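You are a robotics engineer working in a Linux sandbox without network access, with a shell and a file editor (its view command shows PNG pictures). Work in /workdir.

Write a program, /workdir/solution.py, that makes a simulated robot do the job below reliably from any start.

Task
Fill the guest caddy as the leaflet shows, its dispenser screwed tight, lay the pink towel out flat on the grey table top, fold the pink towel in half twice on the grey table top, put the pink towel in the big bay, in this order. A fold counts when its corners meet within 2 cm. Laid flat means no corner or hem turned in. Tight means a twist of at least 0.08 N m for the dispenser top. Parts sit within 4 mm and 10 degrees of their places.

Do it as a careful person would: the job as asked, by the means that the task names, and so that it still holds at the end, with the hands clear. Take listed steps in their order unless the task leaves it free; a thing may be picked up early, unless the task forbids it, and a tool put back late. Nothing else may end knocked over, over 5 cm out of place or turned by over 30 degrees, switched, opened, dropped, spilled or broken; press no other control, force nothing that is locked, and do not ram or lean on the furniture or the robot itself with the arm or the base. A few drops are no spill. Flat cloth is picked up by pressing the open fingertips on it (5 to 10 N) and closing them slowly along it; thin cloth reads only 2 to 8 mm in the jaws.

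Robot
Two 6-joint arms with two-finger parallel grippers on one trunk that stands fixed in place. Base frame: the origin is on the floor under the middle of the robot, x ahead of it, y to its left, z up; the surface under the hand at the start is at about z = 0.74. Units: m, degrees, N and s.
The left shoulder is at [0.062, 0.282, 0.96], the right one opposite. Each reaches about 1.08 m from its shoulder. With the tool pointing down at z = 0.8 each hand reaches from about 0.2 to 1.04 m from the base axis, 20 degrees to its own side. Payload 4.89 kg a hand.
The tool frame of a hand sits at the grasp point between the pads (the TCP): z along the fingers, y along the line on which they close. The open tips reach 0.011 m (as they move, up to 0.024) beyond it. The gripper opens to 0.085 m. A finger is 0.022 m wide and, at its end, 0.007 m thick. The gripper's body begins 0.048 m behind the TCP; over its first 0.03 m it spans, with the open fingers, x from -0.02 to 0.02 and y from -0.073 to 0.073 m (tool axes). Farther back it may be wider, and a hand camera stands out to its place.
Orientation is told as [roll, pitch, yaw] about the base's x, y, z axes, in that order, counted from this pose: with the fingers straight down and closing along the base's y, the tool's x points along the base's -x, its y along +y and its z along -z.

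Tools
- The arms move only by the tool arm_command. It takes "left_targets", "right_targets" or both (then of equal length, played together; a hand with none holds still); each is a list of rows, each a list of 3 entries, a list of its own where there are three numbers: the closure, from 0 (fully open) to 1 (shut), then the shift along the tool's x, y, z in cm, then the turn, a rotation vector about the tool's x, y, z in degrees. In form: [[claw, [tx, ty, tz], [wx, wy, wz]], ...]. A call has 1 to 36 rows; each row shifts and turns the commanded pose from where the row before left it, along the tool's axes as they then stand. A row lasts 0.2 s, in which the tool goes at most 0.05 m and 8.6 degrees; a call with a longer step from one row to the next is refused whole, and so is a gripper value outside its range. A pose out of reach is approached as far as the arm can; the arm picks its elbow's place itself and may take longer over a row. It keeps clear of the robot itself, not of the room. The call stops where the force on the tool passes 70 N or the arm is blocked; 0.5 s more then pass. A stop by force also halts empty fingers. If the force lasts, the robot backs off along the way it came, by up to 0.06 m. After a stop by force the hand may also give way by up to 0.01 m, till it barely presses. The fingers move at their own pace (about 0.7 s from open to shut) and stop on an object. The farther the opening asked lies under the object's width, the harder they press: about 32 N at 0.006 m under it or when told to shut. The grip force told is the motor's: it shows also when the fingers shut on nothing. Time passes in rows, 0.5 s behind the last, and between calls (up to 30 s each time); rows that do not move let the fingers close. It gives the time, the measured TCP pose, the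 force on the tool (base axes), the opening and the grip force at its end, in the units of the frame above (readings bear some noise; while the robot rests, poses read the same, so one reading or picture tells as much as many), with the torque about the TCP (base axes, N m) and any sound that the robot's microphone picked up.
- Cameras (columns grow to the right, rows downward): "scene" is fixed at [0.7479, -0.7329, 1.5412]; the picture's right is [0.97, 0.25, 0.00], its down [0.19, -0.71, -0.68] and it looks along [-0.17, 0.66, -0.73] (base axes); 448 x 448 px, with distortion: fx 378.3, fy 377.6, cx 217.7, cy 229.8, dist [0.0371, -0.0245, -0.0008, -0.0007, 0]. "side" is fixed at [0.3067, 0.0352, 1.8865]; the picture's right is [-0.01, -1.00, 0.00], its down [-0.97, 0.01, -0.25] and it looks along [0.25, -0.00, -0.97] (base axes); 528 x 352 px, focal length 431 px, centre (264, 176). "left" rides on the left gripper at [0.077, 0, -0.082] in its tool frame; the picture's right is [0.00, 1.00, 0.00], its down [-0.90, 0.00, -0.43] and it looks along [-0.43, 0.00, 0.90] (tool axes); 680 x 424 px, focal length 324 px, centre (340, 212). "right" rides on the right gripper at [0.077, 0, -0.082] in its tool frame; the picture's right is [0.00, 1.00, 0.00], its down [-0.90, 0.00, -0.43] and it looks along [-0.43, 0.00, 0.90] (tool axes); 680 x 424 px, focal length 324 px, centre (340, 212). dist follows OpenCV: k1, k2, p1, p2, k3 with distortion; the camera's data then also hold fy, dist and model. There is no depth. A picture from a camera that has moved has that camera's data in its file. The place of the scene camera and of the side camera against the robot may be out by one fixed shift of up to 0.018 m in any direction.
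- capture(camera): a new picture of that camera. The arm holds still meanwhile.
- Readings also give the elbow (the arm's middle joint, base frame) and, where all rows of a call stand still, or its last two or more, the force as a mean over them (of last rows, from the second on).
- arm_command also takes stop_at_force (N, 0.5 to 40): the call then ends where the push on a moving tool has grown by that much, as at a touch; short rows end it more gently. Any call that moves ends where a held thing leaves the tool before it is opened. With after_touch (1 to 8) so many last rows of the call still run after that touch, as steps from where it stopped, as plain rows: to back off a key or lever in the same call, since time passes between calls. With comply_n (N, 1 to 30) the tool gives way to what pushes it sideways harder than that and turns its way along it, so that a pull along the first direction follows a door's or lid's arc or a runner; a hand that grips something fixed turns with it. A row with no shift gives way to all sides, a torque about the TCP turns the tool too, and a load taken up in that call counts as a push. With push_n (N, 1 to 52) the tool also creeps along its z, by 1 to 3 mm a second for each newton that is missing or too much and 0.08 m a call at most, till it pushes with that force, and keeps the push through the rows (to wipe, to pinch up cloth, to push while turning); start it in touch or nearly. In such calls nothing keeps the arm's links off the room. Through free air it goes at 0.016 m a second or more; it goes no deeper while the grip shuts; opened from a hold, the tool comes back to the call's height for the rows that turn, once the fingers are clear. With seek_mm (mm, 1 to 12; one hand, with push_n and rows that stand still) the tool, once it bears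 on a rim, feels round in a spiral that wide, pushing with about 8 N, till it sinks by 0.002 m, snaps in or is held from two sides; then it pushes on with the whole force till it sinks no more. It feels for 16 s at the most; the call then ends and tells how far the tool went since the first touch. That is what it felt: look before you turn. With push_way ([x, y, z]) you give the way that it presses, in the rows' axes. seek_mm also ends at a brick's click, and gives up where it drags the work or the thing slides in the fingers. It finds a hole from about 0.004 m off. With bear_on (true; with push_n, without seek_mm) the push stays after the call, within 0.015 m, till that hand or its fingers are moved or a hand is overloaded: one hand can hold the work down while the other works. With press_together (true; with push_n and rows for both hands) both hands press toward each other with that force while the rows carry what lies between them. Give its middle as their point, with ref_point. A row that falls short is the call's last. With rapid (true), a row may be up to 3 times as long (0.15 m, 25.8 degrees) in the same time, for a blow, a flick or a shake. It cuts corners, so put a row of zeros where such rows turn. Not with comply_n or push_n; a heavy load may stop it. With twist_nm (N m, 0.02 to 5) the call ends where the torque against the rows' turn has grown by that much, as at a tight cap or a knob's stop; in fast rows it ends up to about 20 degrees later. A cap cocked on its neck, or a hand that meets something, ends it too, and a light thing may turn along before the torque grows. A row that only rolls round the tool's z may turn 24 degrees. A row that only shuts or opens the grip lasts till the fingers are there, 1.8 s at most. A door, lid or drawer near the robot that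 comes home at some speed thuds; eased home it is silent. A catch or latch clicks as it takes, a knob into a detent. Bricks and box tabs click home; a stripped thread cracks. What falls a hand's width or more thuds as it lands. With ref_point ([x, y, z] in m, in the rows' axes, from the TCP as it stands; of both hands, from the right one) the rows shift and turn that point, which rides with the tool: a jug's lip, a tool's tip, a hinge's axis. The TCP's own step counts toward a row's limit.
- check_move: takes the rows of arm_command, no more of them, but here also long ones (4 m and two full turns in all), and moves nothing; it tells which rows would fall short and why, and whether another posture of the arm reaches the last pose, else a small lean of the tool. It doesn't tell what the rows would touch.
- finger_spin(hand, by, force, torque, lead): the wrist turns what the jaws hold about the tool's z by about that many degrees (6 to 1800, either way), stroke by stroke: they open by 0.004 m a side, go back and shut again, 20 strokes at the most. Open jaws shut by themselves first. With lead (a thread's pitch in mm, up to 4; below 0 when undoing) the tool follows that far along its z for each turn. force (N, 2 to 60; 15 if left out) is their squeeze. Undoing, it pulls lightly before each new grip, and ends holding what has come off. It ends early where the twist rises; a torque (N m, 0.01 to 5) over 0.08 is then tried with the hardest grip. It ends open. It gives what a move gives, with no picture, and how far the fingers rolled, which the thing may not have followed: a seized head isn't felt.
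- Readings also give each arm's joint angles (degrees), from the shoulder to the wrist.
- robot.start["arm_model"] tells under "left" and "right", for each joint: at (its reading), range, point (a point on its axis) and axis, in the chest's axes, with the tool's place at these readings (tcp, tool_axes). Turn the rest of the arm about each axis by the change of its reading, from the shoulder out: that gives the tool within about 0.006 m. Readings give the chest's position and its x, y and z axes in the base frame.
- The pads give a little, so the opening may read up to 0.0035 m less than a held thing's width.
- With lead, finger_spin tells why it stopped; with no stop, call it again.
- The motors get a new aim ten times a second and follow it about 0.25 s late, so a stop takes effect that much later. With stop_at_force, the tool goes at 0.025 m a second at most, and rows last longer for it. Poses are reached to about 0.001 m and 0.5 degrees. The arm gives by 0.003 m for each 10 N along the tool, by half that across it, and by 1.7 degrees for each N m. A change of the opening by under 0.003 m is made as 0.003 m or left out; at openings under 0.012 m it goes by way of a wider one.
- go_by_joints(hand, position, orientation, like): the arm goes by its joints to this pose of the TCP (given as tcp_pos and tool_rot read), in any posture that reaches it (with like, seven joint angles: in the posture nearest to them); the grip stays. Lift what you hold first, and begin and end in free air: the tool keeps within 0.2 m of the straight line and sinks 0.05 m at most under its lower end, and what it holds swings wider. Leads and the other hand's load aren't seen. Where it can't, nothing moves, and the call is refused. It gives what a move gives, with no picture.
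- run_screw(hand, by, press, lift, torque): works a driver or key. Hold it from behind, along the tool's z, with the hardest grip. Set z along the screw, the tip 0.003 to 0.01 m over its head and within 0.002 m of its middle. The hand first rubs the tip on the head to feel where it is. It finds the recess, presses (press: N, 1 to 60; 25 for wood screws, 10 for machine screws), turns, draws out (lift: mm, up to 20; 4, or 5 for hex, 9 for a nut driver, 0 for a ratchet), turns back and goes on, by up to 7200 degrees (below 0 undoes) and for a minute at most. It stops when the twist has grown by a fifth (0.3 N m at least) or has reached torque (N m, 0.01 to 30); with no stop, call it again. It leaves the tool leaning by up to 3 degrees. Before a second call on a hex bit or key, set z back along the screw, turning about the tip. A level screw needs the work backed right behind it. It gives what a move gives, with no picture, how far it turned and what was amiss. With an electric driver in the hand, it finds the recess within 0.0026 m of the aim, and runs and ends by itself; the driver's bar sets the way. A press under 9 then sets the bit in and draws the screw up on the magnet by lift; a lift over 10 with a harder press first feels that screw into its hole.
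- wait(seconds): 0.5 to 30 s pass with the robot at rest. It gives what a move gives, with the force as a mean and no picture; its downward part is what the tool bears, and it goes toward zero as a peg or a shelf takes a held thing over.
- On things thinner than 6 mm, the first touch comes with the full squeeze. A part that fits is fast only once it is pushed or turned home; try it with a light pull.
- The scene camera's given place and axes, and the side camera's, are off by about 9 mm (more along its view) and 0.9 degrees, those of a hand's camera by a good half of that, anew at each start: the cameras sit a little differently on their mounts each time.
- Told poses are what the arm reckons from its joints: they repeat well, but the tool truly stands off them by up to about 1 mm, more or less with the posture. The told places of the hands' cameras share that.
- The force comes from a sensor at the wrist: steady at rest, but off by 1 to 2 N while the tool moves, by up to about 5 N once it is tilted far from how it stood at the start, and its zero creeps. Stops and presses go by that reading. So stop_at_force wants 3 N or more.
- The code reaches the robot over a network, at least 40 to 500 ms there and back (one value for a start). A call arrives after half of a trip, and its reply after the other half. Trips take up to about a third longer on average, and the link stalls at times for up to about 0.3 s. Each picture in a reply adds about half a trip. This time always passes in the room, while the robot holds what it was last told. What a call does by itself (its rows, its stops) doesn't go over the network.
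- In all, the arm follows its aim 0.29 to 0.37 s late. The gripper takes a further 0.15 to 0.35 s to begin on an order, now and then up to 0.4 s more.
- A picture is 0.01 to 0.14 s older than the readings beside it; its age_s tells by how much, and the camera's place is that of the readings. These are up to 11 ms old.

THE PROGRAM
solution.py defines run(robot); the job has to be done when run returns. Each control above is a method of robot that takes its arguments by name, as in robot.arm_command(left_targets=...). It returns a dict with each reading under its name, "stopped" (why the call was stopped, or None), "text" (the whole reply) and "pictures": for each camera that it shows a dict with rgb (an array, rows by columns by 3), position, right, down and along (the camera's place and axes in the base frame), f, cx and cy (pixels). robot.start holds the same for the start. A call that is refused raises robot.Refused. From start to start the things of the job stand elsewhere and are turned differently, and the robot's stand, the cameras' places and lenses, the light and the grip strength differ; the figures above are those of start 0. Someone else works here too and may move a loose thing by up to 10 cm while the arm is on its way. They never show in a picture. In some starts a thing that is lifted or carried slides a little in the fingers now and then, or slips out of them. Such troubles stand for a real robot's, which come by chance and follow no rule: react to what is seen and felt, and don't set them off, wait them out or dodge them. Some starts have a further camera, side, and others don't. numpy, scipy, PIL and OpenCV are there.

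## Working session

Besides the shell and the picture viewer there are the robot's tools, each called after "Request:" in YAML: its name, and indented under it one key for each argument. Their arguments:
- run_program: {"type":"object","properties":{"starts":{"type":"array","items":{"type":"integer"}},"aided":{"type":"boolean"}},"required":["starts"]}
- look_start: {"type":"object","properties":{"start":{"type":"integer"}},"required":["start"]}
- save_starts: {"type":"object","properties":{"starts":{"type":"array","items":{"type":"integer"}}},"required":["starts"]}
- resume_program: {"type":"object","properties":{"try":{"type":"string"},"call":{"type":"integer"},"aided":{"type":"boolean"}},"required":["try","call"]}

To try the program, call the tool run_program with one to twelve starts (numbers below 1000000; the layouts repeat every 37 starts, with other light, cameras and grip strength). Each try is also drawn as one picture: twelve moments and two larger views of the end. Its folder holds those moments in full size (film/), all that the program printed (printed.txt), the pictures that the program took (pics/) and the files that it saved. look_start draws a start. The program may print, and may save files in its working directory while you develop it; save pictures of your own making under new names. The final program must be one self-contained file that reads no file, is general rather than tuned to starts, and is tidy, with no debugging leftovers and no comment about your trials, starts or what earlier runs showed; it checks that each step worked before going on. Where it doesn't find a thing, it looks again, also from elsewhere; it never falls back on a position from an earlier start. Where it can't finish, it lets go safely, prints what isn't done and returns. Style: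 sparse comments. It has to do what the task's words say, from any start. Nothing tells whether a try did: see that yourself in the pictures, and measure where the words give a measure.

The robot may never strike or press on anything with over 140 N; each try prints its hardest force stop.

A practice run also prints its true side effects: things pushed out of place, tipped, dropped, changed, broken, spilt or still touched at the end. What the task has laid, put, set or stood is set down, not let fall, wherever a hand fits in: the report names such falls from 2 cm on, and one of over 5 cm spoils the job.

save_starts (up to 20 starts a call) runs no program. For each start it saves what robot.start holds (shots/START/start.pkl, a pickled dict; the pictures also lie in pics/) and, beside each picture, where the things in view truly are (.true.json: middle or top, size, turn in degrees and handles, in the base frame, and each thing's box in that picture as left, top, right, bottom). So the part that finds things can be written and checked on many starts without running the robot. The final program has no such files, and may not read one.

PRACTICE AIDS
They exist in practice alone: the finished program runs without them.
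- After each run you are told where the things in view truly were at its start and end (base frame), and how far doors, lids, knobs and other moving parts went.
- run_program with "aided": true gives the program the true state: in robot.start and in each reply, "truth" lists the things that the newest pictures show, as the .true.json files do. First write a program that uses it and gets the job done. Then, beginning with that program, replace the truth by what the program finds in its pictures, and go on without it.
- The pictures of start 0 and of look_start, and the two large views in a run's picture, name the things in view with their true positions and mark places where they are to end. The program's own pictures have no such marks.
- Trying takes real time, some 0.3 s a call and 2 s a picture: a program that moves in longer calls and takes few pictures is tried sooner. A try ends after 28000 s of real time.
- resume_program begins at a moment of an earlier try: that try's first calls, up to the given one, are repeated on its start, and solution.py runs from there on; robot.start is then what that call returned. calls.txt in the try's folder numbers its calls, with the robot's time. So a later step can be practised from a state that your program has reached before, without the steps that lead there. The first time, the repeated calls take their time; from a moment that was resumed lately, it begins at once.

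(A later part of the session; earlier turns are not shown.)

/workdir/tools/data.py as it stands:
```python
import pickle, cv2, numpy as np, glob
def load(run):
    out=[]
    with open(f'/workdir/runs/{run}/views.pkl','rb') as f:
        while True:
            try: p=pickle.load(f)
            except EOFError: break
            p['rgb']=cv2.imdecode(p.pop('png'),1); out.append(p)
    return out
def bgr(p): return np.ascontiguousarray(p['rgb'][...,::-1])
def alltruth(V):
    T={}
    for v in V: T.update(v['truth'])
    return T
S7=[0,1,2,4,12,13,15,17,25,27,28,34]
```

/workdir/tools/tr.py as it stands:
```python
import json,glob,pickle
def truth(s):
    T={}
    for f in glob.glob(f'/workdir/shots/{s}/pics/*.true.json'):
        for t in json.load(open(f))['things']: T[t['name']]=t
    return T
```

```bash
cd /workdir; cat src/i_fold.py; sed -n 95,189p src/f_job.py
```

```text
# The least and the greatest size of the towel as it shows after one fold and after two.
PIECE, PACKET = ((0.27, 0.207), (0.296, 0.225)), ((0.138, 0.206), (0.165, 0.229))
SCOOP, SCOOP_OPENING, STACK, MEET = 22, 0.065, 0.019, 0.0195
# For each fold: the pinch's opening, its offsets across and along the crease, the drag, the last height and the recline.
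FOLDS = {1: (0.047, 0.001, (0.018, -0.018), 0.04, 0.004, 60), 2: (0.051, 0, (0.022, -0.03), 0.05, 0.012, 45)}


def widest(*points):
    return max(norm((a - b)[:2]) for a, b in itertools.combinations(points, 2))


class Folding(Spreading):
    """Folding the towel and putting it away, with both hands on a fold."""

    def rate(self, hand, bite, stations):
        """The cost of a pinch that is to go through the stations, and the room that the arm takes there; or None."""
        try:
            poses = [bite.pose(hand)] + [bite.carried(hand, *s) for s in stations]
        except Failed:
            return None
        poses.append(poses[-1] + (0.06 * UP - 0.03 * stations[-1][1]))
        rolls = [wrap(yaw_of(q.R) - hand.swing(q(0, 0, -0.24))) for q in poses]
        clouds = [q(gripper_cloud(gap)) for q, gap in zip(poses, [bite.opening] + [0.01] * (len(poses) - 3) + [0.035, 0.035])]
        room = min(self.room.clearance(c[c[:, 2] > TABLE + 0.033]) for c in clouds)
        plain = [rot(np.cross(bite.inward, UP) * bite.tilt)] + [rot(np.cross(w, UP) * bite.recline * share) for _, w, share in stations]
        leans = [angle(q.R[:, 2], R @ -UP) for q, R in zip(poses, plain)]
        eased = any(abs(lean - abs(bite.lean)) > 1 for lean, s in zip(leans[1:], stations) if bite.recline * s[2])
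        if np.abs(np.diff(rolls)).max() > 120 or room < 0.002 or eased:
            return None
        cost = max(leans) ** 2 / 500 + np.ptp(leans) / 20 + (max(np.abs(rolls)) / 170) ** 2 + tightness(room, 0.012)
        return cost + (not hand.reaches(poses[-1])), [hand.balls(q) for q in poses]

    def pair(self, ends, way, stations, offset, opening, layers, tilt=0, recline=0):
        """Pinches for the hands at two places, in which the arms manage the stations (middle, way, recline) together."""
        best = (99, None)
        for order in (ends, ends[::-1]):
            choices = [[], []]
            for found, h, p, q in zip(choices, self.hands, order, order[::-1]):
                own = [(m + rz(bearing(w) - bearing(way)) @ (p - q) / 2, w, share) for m, w, share in stations]
                for side, lean in itertools.product((90, -90), (0, 12, 24, 34, -12, -24)):
                    lean *= np.sign(np.cross(way, UP) @ (p - q))
                    for a, b in itertools.product((1, 0.5) if tilt else (1,), (1, 0.85, 0.7, 0.5, 0) if recline else (1,)):
                        bite = Bite(p, way, way, offset, bearing(way) + side, opening, layers, lean, tilt * a, recline * b)
                        rated = self.rate(h, bite, own)
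                        if rated:
                            loose_hems = layers == 2 and p is ends[1]
                            found.append((bite, rated[0] + 4 * (2 - a - b) + 0.4 * abs(lean) * loose_hems, rated[1]))
                            break
            for (a, first, one), (b, second, other) in itertools.product(*choices):
                if first + second < best[0]:
                    apart = min(distance(*balls) for balls in zip(one, other))
                    cost = first + second + tightness(apart - 0.018, 0.03)
                    if apart > 0.02 and cost < best[0]:
                        best = (cost, {self.left: a, self.right: b})
                        note = (apart, order is ends)  #D
        if not best[1] and recline:
            return self.pair(ends, way, stations, offset, opening, layers, tilt, recline - np.clip(recline, -30, 30))
        if not best[1]:
            raise Failed('the hands cannot take the towel together')
        log('pair', best[0], *note, *['%.0f/%.0f/t%.0f/r%.0f' % (wrap(b.yaw), b.lean, b.tilt, b.recline) for b in best[1].values()])  #D
        return best[1]

    def shift(self, ends, way, lifting, laying, *bite):
        """Pinch the cloth at both ends of a line and take that line through stations that end on a surface."""
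        self.take(self.pair(ends, way, lifting[1:] + laying[3::2], *bite))
        span = (self.tips(self.left) - self.tips(self.right)) * (1, 1, 0)
        span -= 0.002 * unit(span)
        for k, (stations, step) in enumerate(((lifting[:1], 0.025), (lifting[1:], 0.025), (laying, 0.014))):
            self.carry(*[{h: (m + h.sign * rz(bearing(w) - bearing(way)) @ span / 2, w, share) for h in self.hands}
                         for m, w, share in stations], step=step)
            if k == 0 and self.left.bite.layers > 1 and self.left.gap < 0.0069:
                self.carry(*self.raised(self.hands, -0.022), step=0.012)
                raise Failed('a layer is not in the jaws')
            if len(stations) > 1: peek(self)  #D
        self.release(self.hands, cramped=bite[0] is not None)
        self.hover({})

    def relay(self, ends, way, inside, foot, level, hang, drag, ending, *bite):
        """Lift the cloth by a line till it hangs free, and lay it down again, trailing along level from the foot."""
        middle = at(sum(ends) / 2 + inside * way, TABLE)
        lifting = [(middle + z * UP, way, 0) for z in (0.03, 0.07, hang + 0.035)] + [(foot + 0.03 * level + (hang + 0.025) * UP, level, 1)]
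        path = [(-0.025, hang + 0.01, 1), (0, hang - 0.002, 1), (0.7 * drag, hang - 0.012, 1), (0.7 * drag + 0.35 * hang, 0.8 * hang, 1)]
        path += [(0.7 * drag + 0.7 * hang, 0.48 * hang, ending[0])] + [(hang + drag - back, z, share) for back, z, share in ending[1:]]
        self.shift(ends, way, lifting, [(foot - d * level + z * UP, level, share) for d, z, share in path], *bite)
        self.spot = foot - (drag + hang / 2) * level

    def halve(self, outline, foot, level, length, layers):
        """Lift the cloth by its middle line and lay both halves down together, their hems trailing this way."""
        opening, across, asides, drag, low, recline = FOLDS[layers]
        tips = sorted((c.tip for c in outline.four()), key=lambda p: (p - outline.middle) @ np.cross(UP, level))
        ends = [(tips[0] + tips[1]) / 2, (tips[2] + tips[3]) / 2]
        along = unit(ends[1] - ends[0])
        way, hang = np.cross(along, UP), length / 2 - 0.012
        ends = [p + s * along + across * way for p, s in zip(ends, asides)]
        ending = (0.55, (0.3 * drag + 0.07 * hang, 0.17 * hang, 0), (0.2 * drag, low + 0.002, 0), (0, low, 0))
        self.relay(ends, way, 0, foot, level, hang, drag, ending, None, opening, layers, 0, recline)

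    def measure(self, corner, pitches):
        """The layers' corners near this pose: the uppermost, the foremost, the outermost and, seen from the side, the lowest."""
        seen = self.outline(self.left, corner.p, 0.235, corner.p[2], radius=0.2).stack(corner)
        self.loose = Pose(seen[0], corner.R)
        side = self.outline(self.left, corner.p, 0.27, corner.p[2] - STACK + 0.003, corner.yaw - 90, pitches, 0.2)
        seen += (side.near(corner, 75) + corner.R @ (0.002, -0.0015, 0),)
        log('APART', 'bay' if corner.p[2] > 0.762 else 'table', widest(*seen) * 1000, (corner.inverse()(np.array(seen))[:, :2] * 1000).round(), true_corners(corner))  #D
        return seen

    def unfold(self, corner):
        """Take the folded towel by its uppermost corner, at this pose, and let it fall open."""
        hand, hems = self.left, -corner.R.T[:2]
        choices = [(a, 0.011 * a + 0.02 * b) for a, b in (hems, hems[::-1])]
        self.take({hand: self.handiest(hand, corner.p, unit(hems.sum(axis=0)), -LEFT, choices, 0.036, corner.p[2])})
        self.carry(*self.raised([hand], 0.04), step=0.02)
        peek(self)  #D
        self.open_out(hand) if hand.gap < 0.0056 else self.drop()

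    def spine(self, packet):
        """Where to scoop the packet up: the ends of its back, the way to its hems, how deep the hold is, and how much then hangs."""
        pose, half = packet.box()
        way = pose.R[:, 0]
        ends = [at(pose.p - half[0] * way, TABLE) + s * (half[1] - 0.028) * pose.R[:, 1] for s in (1, -1)]
        deep = SCOOP_OPENING * math.cos(math.radians(SCOOP)) - 0.004
        return ends, way, deep, 2 * half[0] - deep + 0.008

    def square(self, packet, foot):
        """Lift the packet by its back and lay it down again, which draws its lowest layer forward."""
        ends, way, deep, hang = self.spine(packet)
        ending = (1, (0, 0.036, 1), (0.004, 0.026, 0.4), (0.007, 0.02, 0))
        self.relay(ends, way, deep, foot, AWAY, hang, 0.035, ending, -0.004 * way, SCOOP_OPENING, 4, SCOOP, -25)

    def stow(self, packet):
        """Lift the packet by its back, turn it, and draw it over the caddy's wall into the bay."""
        room, (ends, way, deep, hang) = self.room, self.spine(packet)
        turned, middle, wall = -room.caddy.R[:, 1], sum(ends) / 2 + deep * way, room.caddy(-0.004, -0.1335, 0)
        high, above, turn = (hang + 0.035) * UP, wall + 0.06 * turned, wrap(bearing(turned) - bearing(way))
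        lifting = [(middle + d * way + z, way, 0) for d, z in ((0, 0.03 * UP), (0.02, 0.07 * UP), (0.04, high))]
        lifting += [((1 - t) * (middle + 0.04 * way) + t * above + high, rz(t * turn) @ way, 0) for t in (0.33, 0.67, 1)]
        path = ((-0.045, hang + 0.02, 1), (-0.02, hang + 0.012, 1), (0.015, hang + 0.012, 1), (0.55 * hang, 0.02 + 0.65 * hang, 1), (hang, 0.052, 1),
                (hang + 0.026, 0.044, 1), (hang + 0.022, 0.033, 0.4), (hang + 0.018, 0.026, 0))
        laying = [(wall - d * turned + z * UP, turned, share) for d, z, share in path]
        self.shift(ends, way, lifting, laying, -0.004 * way, SCOOP_OPENING, 4, SCOOP, -40)

    def in_bay(self):
        """The pose of the packet's open corner in the bay."""
        caddy, z = self.room.caddy, TABLE + FLOOR + STACK
        towel = self.outline(self.left, caddy(0, BAY_Y - 0.02, 0), 0.4, z, radius=0.3)
        points = caddy.inverse()(towel.points)
        inside = (np.abs(points[:, :2] - (0, BAY_Y)) < (0.135, 0.101)).all(axis=1)
        log('stowed', inside.mean(), towel.share, points.min(axis=0), points.max(axis=0))  #D
        if inside.mean() < 0.85 or not 0.22 < towel.share < 0.34:
            raise Failed('the towel does not lie in the bay')
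        return Pose(towel.tip(caddy.R @ heading(-45)).tip + caddy.R @ (-0.003, 0.006, 0), caddy.R @ rz(-90))

    def behold(self, folds):
        """The whole outline of the folded towel, looked for from farther off if it is not where it was laid."""
        z = CLOTH + 0.004 * folds
        try:
            towel = self.outline(self.right, self.spot, 0.56 - 0.1 * folds, z)
        except Failed:
            towel = None
        if not (towel and towel.whole):
            self.spot = self.outline(self.right, self.centre, 0.56, z).middle
            towel = self.outline(self.right, self.spot, 0.58 - 0.1 * folds, z)
        return towel

    def open_corner(self, towel, height):
        """The pose of the folded towel's far left corner."""
        pose = towel.box()[0]
        return Pose(at(towel.tip(pose.R @ heading(45)).tip - pose.R @ (0.006, 0.003, 0), TABLE + height), pose.R)

    def fold(self, foot):
        """Lay the towel flat and fold it twice; returns the packet."""
        x, y, _ = self.centre
        self.halve(self.spread(), vec(x, y + 0.18, TABLE), LEFT, LONG, 1)
        towel = self.behold(1)
        for _ in range(2):
            if not towel.is_oblong(*PIECE):
                break
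            try:
                self.halve(towel, foot, AWAY, SHORT, 2)
                return self.behold(2)
            except Failed as trouble:
                self.recover(trouble, in_place=True)
            towel = self.behold(1)
        if towel.share < 0.6:
            self.loose = self.open_corner(towel, 0.006)
        raise Failed('the first fold does not lie well')

    def trim(self, packet, foot):
        """Square the packet, and again as long as that may bring its corners together; returns it and how far they are apart."""
        for k in range(6):
            self.loose = corner = self.open_corner(packet, STACK)
            if not packet.is_oblong(*PACKET):
                raise Failed('the second fold does not lie well')
            top, front, side, bottom = self.measure(corner, (-33, -22, -10))
            apart = widest(top, front, side, bottom)
            self.say(f'towel: folded twice, its corners {apart * 1000:.0f} mm apart')
            if k and apart < MEET or k == 5 or widest(top, front) > 0.027 or apart > 0.045:
                return packet, apart
            self.loose = None
            self.square(packet, foot - 0.015 * AWAY)
            packet = self.behold(2)

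    def put_in(self, packet):
        """Stow the packet; returns how far its corners are apart then."""
        self.loose = None
        for view in self.views(self.left, self.room.caddy(0, BAY_Y - 0.03, 0), 0.3):
            self.track_caddy(self.left, view)
        self.stow(packet)
        apart = widest(*self.measure(self.in_bay(), (-8, 0, 8)))
        self.say(f'towel: in the bay, its corners {apart * 1000:.0f} mm apart')
        return apart

    def put_away(self):
        """Lay the towel flat, fold it twice and stow it; whenever its corners do not meet, open it and begin anew."""
        foot = vec(min(self.far - 0.03, max(self.centre[0] + 0.15, 0.66)), self.centre[1] + 0.04, TABLE)
        self.loose = None
        for _ in range(14):
            log('ATTEMPT', _ + 1)  #D
            try:
                self.reopen()
                packet, apart = self.trim(self.fold(foot), foot)
                if (apart < MEET or self.overdue()) and max(apart, self.put_in(packet)) < MEET:
                    return
            except SETBACKS as trouble:
                self.recover(trouble)
            if self.overdue():
                break
        raise Failed('the towel is not folded well and in the bay')

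    def reopen(self):
        try:
            if self.loose:
                self.unfold(self.loose)
        except Failed as trouble:
            self.recover(trouble)
        self.loose = None
            for h in hands:
                views[h].append(self.look(h))
        room.caddy, room.board = (fit(shape, pose, views[h], (20, 12, 6, 4, 3, 2, 2), (0.01, 0.01) + FLAT + (3,), mount=h.mount)
                                  for h, shape, pose in zip(hands, (CADDY, BOARD), (room.caddy, room.board)))
        middle = (room.caddy.p + room.board.p)[:2] / 2
        for h in hands:
            h.mount['known'], h.table_y = True, middle[1] + 0.035
            for v in views[h]:
                v.update()
        room.leaflet = find_leaflet([views[h][k] for h in hands for k in (0, -2)], middle + (0.15, -0.1), middle + (0.35, 0.17))
        room.map_cloth(views[self.right] + views[self.left][:1])
        log('survey', room.caddy.p, room.caddy.yaw, support(CADDY, room.caddy, views[self.left]), room.board.p, support(BOARD, room.board, views[self.right]), room.leaflet and room.leaflet.p, [(h.mount['fix'].p * 1000).round(1).tolist() for h in hands])  #D
        return views[self.right]

    def search(self, name, views, around, radius):
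        """Find a part anywhere within the radius; returns whether it was found."""
        room, shape = self.room, SHAPES[name]
        cells = lattice(around[:2] - radius, around[:2] + radius, 0.004)
        heat = cv2.GaussianBlur(colour_map(views, shape.colour, cells, TABLE + (0.05 if name == 'jar' else 0.025)), (0, 0), 2.5 if name == 'pump' else 4)
        places = np.dstack([cells, np.zeros_like(heat)])
        heat[places[..., 0] < min(room.caddy.p[0], room.board.p[0]) - 0.21] = 0
        if room.leaflet:
            behind = room.leaflet.inverse()(places)
            heat[(behind[..., 0] > -0.01) & (np.abs(behind[..., 1]) < 0.22)] = 0
        taken = [p(0, 0, MIDDLE[n]) for n, p in room.parts.items() if n != name and SEATS.get(name, [''])[0] != n]
        for p in taken:
            heat[np.linalg.norm(cells - p[:2], axis=2) < 0.028] = 0
        spots = []
        if name in ('lid', 'pump') and norm((around - room.caddy.p)[:2]) < 0.25:
            heat[(np.abs(room.caddy.inverse()(places)[..., :2]) < 0.16).all(axis=2)] = 0
            spots = [room.caddy(x, y, 0)[:2] for x in np.linspace(-0.096, 0.096, 5) for y in np.linspace(-0.106, 0.102, 5)]
        found = []
        for spot in spots + peaks(heat, cells, 0.045, 0.08, 4 if name == 'soap' else 7):
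            near = best_views(views, at(spot, TABLE + 0.02), 3)
            found += [(score, pose, near) for score, pose in guesses(name, spot, near)]
        fits = [(fit(shape, pose, near, (7, 5, 3, 2), (0.01, 0.01, 0.005, 8, 8, 10)), near)
                for _, pose, near in sorted(found, key=lambda f: -f[0])[:5]]
        if name == 'pump' and spots:
            near = best_views(views, room.goal(name).p, 3)
            fits.append((fit_standing(room.goal(name), near, ()), near))
        best = (SURE[name], None)
        for pose, near in fits:
            score = support(shape, pose, near)
            if score > best[0] and all(norm((pose(0, 0, MIDDLE[name]) - p)[:2]) > 0.025 for p in taken):
                best = (score, pose)
        if best[1]:
            room.parts[name] = best[1]
        log('search', name, best[0], best[1] and err(name, best[1]))  #D
        return best[1] is not None

    def refit(self, name, views, loose=(0.005, 0.005, 0.003, 4, 4, 6), share=0.7):
        """Check a part's known pose against new pictures; returns whether the last one bears it out."""
        room, shape, old = self.room, SHAPES[name], self.room.parts[name]
        others = room.near(name, old(0, 0, MIDDLE[name]))
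        if name == 'pump':
            pose = (fit_leaning if old.tilt > 60 else fit_standing)(old, views, others)
        else:
            pose = fit(shape, old, views, (8, 5, 3, 2), loose, others)
        if room.in_bay(name):
            resting = fit_resting(name, pose, views, TABLE + FLOOR, others)
            pose = resting if support(shape, resting, views, others) + 0.08 > support(shape, pose, views, others) else pose
        score = support(shape, pose, views[-1:], others)
        log('refit', name, len(views), score, err(name, pose))  #D
        if score < share * SURE[name]:
            return False
        room.parts[name] = pose
        return True

    def find_caddy(self, hand):
        """Look for the caddy anew; what is in it has gone along with it."""
        room, old = self.room, self.room.caddy
        views = self.views(hand, old(0, -0.05 * (hand is self.right), 0), 0.42, (0, 50))
        rough = find_slab(views, CADDY, old.p[:2] - 0.36, old.p[:2] + 0.36) if views else None
        if not rough:
            raise Failed('the caddy is not to be seen')
        room.caddy = fit(CADDY, rough, views, (20, 12, 6, 4, 3, 2), (0.01, 0.01) + FLAT + (3,))
        log('find caddy', (room.caddy.p - old.p) * 1000, room.caddy.yaw, support(CADDY, room.caddy, views), err('caddy', room.caddy))  #D
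        for name, pose in room.parts.items():
            if (np.abs(old.inverse()(pose.p)[:2]) < 0.14).all() and not (hand.held and hand.held[0] == name):
                room.parts[name] = room.caddy @ old.inverse() @ pose

    def track_caddy(self, hand, view):
        """Follow small shifts of the caddy; returns False if it had to be looked for."""
        room = self.room
        others = [(SHAPES[n], p) for n, p in room.parts.items() if norm(p.p - room.caddy.p) < 0.25]
        loose = (0.003, 0.003) + FLAT + (1,) if hand is self.left else (0.004, 0.004, 0.003, 0.7, 0.7, 1)
        pose = fit(CADDY, room.caddy, [view], (8, 6, 4, 2), loose, others)
        edges, score = match_edges(CADDY, pose, view, 2, others), support(CADDY, pose, [view], others)
        log('caddy', (pose.p - room.caddy.p)[:2] * 1000, pose.yaw, score, edges and len(edges[0]), err('caddy', pose))  #D
        if edges and len(edges[0]) > 30 and score < 0.38:
            self.find_caddy(hand)
            return False
        if hand is self.left and score > 0.38:
            room.caddy = pose
        return True
```

```bash
cd /workdir; ls runs | tail -30; for s in 1114 1274 1194 1313; do echo "== $s"; cat runs/038_start$s/printed.txt | cut -c1-160; done; cat tools/t11.py; cat tools/dev.py
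```

```text
034_start33
034_start34
034_start6
034_start9
035_start0
036_start1
037_start12
037_start13
037_start14
037_start15
037_start20
037_start24
037_start28
037_start30
037_start36
037_start5
037_start7
037_start9
038_start1114
038_start1155
038_start1194
038_start1232
038_start1274
038_start1313
038_start1351
038_start1391
038_start1429
038_start1469
038_start1509
038_start1549
== 1114
   85 s  bottle: in place
  133 s  pump: it slipped from the fingers
  139 s  pump: no way to take it
  148 s  pump: no way to take it
  152 s  pump: no way to take it
  161 s  pump: no way to take it
  164 s  pump: no way to take it
  174 s  pump: no way to take it
  177 s  pump: no way to take it
  186 s  pump: no way to take it
  190 s  pump: no way to take it
  199 s  pump: no way to take it
Stopped: the pump could not be fitted. Not done: fit the pump; fit the jar; fit the lid; fit the holder; fit the soap; make room for the towel; lay out, fold an
== 1274
   85 s  bottle: in place
  119 s  pump: no way to take it
  124 s  pump: no way to take it
  134 s  pump: no way to take it
  138 s  pump: no way to take it
  152 s  pump: no way to take it
  159 s  pump: no way to take it
  173 s  pump: it is no longer there
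  183 s  pump: no way to take it
  195 s  pump: no way to take it
  208 s  pump: the fingers did not get down to it
  219 s  pump: no way to take it
  223 s  pump: no way to take it
Stopped: the pump could not be fitted. Not done: fit the pump; fit the jar; fit the lid; fit the holder; fit the soap; make room for the towel; lay out, fold an
== 1194
   81 s  bottle: in place
  111 s  pump: no way to take it
  114 s  pump: no way to take it
  213 s  pump: in place
  257 s  jar: in place
  298 s  lid: in place
  340 s  holder: in place
  382 s  soap: in place
  473 s  towel: flat
  543 s  towel: a layer is not in the jaws
  602 s  towel: folded twice, its corners 43 mm apart
  769 s  towel: flat
  863 s  towel: folded twice, its corners 27 mm apart
  909 s  towel: folded twice, its corners 13 mm apart
  953 s  towel: the towel does not lie in the bay
  981 s  towel: what is held is no corner
 1022 s  towel: what is held is no corner
 1063 s  towel: what is held is no corner
 1104 s  towel: what is held is no corner
 1406 s  towel: flat
 1499 s  towel: folded twice, its corners 34 mm apart
 1545 s  towel: folded twice, its corners 34 mm apart
 1580 s  towel: the second fold does not lie well
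 1719 s  towel: flat
 1788 s  towel: a layer is not in the jaws
 1849 s  towel: folded twice, its corners 29 mm apart
 1894 s  towel: folded twice, its corners 34 mm apart
 2007 s  towel: flat
 2073 s  towel: a layer is not in the jaws
 2126 s  towel: folded twice, its corners 37 mm apart
 2211 s  towel: what is held is no corner
 2326 s  towel: flat
 2395 s  towel: a layer is not in the jaws
 2447 s  towel: folded twice, its corners 36 mm apart
 2592 s  towel: flat
 2674 s  towel: folded twice, its corners 32 mm apart
 2716 s  towel: folded twice, its corners 32 mm apart
 2758 s  towel: folded twice, its corners 25 mm apart
 2801 s  towel: folded twice, its corners 22 mm apart
 2845 s  towel: folded twice, its corners 24 mm apart
 2887 s  towel: folded twice, its corners 44 mm apart
 2971 s  towel: what is held is no corner
 3012 s  towel: what is held is no corner
 3053 s  towel: what is held is no corner
 3094 s  towel: what is held is no corner
 3136 s  towel: what is held is no corner
 3155 s  towel: it does not lie flat
Stopped: the towel is not folded well and in the bay. Not done: lay out, fold and stow the towel.
== 1313
   90 s  bottle: in place
  222 s  pump: in place
  270 s  jar: in place
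  316 s  lid: in place
  363 s  holder: in place
  409 s  soap: in place
  538 s  towel: flat
  606 s  towel: a layer is not in the jaws
  639 s  towel: a layer is not in the jaws
  654 s  towel: the first fold does not lie well
  781 s  towel: flat
  870 s  towel: folded twice, its corners 21 mm apart
  915 s  towel: folded twice, its corners 19 mm apart
  971 s  towel: in the bay, its corners 36 mm apart
 1112 s  towel: flat
 1206 s  towel: folded twice, its corners 25 mm apart
 1250 s  towel: folded twice, its corners 36 mm apart
 1286 s  towel: the second fold does not lie well
 1346 s  towel: the cloth could not be pinched
 1377 s  towel: what is held is no corner
 1667 s  towel: flat
 1765 s  towel: folded twice, its corners 26 mm apart
 1809 s  towel: folded twice, its corners 19 mm apart
 1867 s  towel: in the bay, its corners 20 mm apart
 1925 s  towel: the cloth could not be pinched
 1958 s  towel: what is held is no corner
 2002 s  towel: what is held is no corner
 2046 s  towel: what is held is no corner
 2091 s  towel: what is held is no corner
 2135 s  towel: what is held is no corner
 2240 s  towel: flat
 2306 s  towel: a layer is not in the jaws
 2357 s  towel: the second fold does not lie well
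 2422 s  towel: the towel slipped
 2565 s  towel: flat
 2653 s  towel: folded twice, its corners 22 mm apart
 2699 s  towel: folded twice, its corners 20 mm apart
 2743 s  towel: folded twice, its corners 30 mm apart
 2868 s  towel: flat
 2961 s  towel: folded twice, its corners 20 mm apart
 3006 s  towel: folded twice, its corners 22 mm apart
 3051 s  towel: folded twice, its corners 17 mm apart
 3106 s  towel: in the bay, its corners 18 mm apart
exec(open('/workdir/tools/dev.py').read())
from tr import truth
for s in (0,1,2,3,9,12,13,15,33,28):
    st=pickle.load(open(f'shots/{s}/start.pkl','rb')); T=truth(s); room=Room(); L=Hand('left',st); Rr=Hand('right',st)
    room.caddy=Pose(at(T['guest caddy']['centre'],.74))
    t=T.get('caddy leaflet')
    if t: room.leaflet=Pose(at(t['centre'],.74),rz(t['yaw']+90))@Pose([-.0965,0,0])
    L.table_y=room.caddy.p[1]-0.28
    room.parts['bottle']=room.goal('bottle'); home=room.goal('pump'); other=vec(max(room.caddy.p[0]-.03,.45),room.caddy.p[1]-.72,1.02)
    print(s,room.caddy.p.round(2),end=' ')
    for spin in (12,168):
        R=room.caddy.R@rot([-103,0,0])@rz(spin); p=room.caddy(np.clip(0.47-room.caddy.p[0],-0.03,0.05),BAY_Y,FLOOR)
        room.parts['pump']=Pose(at(p,.746-(SHAPES['pump'].points@R[2]).min()),R)
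        for goals in ([(Pose(home.p,rz(a)),0) for a in range(0,360,45)],[(Pose(home.p,rz(173)),0)]):
            g=plan_grasp(room,L,other,'pump',goals)
            if g:
                e=g.goal@g.hold; print('| %d: c%.1f spout %.0f lean %.0f z%s'%(spin,g.cost,g.goal.yaw,angle(e.R[:,2],-UP),round(bearing(e.R[:,2]))),end=' ')
            else: print('| %d: none'%spin,end=' ')
    print()
import sys; sys.path.insert(0,'/workdir/tools')
from data import *; from mont import montage; import time
import glob as _g, os; os.chdir('/workdir')
for _file in sorted(_g.glob("/workdir/src/[a-w]_*.py")): exec(compile(open(_file).read(),_file,"exec"))
def mkviews(V,mounts=None):
    mounts=mounts or {s:{'fix':Pose([0,0,0]),'known':False} for s in('left','right')}
    out=[]
    for p in V:
        if 'tool' not in p: continue
        v=View(p,mounts[p['cam']],Pose(p['tool'][0],p['tool'][1]),p['tool'][2]); v.raw=p; v.tag=p['tag']; v.cam=p['cam']; out.append(v)
    return out,mounts
def draw(v,items,s=2,centre=None,r=90,matches=False):
    im=bgr(v.raw).copy(); im[v.clear==0]=im[v.clear==0]//2+np.uint8([60,0,0])
    im=cv2.resize(im,None,fx=s,fy=s,interpolation=cv2.INTER_CUBIC)
    for sh,po in items:
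        P,uv,n,k=sh.edges(v,po)
        for u,kk in zip(uv,k): cv2.circle(im,tuple(((u+0.5)*s*8-4).astype(int)),8,(0,0,255) if kk==2 else (255,0,0),-1,cv2.LINE_AA,3)
    if centre is not None:
        u=(v.project(centre)+.5)*s; im=cv2.getRectSubPix(im,(2*r*s,2*r*s),(float(u[0]),float(u[1])))
    return im
def fitdims(make,d0,cases,reaches=(3,2,2),free=None):
    """cases: list of (pose, views); make(d)->Shape; estimates dims with poses fixed"""
    d=np.array(d0,float)
    for reach in reaches:
        sh=make(d); Js=[];rs=[];ws=[]
        alts=[make(d+0.0002*e) for e in np.eye(len(d))]
        for po,views in cases:
            for v in views:
                m=match_edges(sh,po,v,reach)
                if not m: continue
                P,uv,n,k=sh.edges(v,po); J=[]
                for a in alts:
                    P2,uv2,n2,k2=a.edges(v,po)
                    if len(P2)==0: J.append(np.zeros(len(P))); continue
                    D=np.linalg.norm(P[:,None]-P2[None],axis=2)+(k[:,None]!=k2[None])*1+(n@n2.T<0.95)*1; j=D.argmin(1)
                    J.append(np.clip(((uv2[j]-uv)*(n+n2[j])/2).sum(1)*(D.min(1)<sh.spacing),-1,1))
                Js.append(np.array(J).T); rs.append(m[4]); ws.append(m[3])
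        J=np.vstack(Js); r=np.concatenate(rs); w0=np.concatenate(ws); dx=np.zeros(len(d))
        for _ in range(6):
            w=w0/(1+((r-J@dx)/(0.4*reach))**2)**2
            dx=np.linalg.solve(J.T@(J*w[:,None])+0.05*np.eye(len(d)),J.T@(w*r))
        d=d+dx*0.0002
    return d
def cal7(s,tags=None):
    MM=pickle.load(open('/workdir/v/mounts7.pkl','rb'))[s]
    M={k:{'fix':Pose(m[0],m[1]),'known':True,'grey':m[2]} for k,m in MM.items()}
    raw=load(f'007_start{s}'); T=alltruth(raw)
    return mkviews([p for p in raw if tags is None or p['tag'] in tags],M)[0],T
NAMES={'bottle':'square dispenser bottle','jar':'round guest jar','lid':'wooden jar lid','holder':'oblong soap holder','soap':'yellow guest soap','pump':'dispenser top','board':'guest set board'}

def views8(run):
    out=[]; M={}
    for p in load(run):
        m={'fix':Pose(p['fix'][0],p['fix'][1]),'known':True}
        if p['fix'][2] is not None: m['grey']=p['fix'][2]
        M[p['cam']]=M.get(p['cam']) or m
        if norm(p['fix'][0])>0 and norm(M[p['cam']]['fix'].p)==0: M[p['cam']]['fix']=m['fix']
        out.append(p)
    return mkviews(out,M)[0]
def room_of(v):
    r=Room(); P={k:Pose(*q) for k,q in v.raw['parts'].items()}
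    r.caddy,r.board,r.leaflet=(P.pop(k,None) for k in('caddy','board','leaflet')); r.parts=P; return r
```

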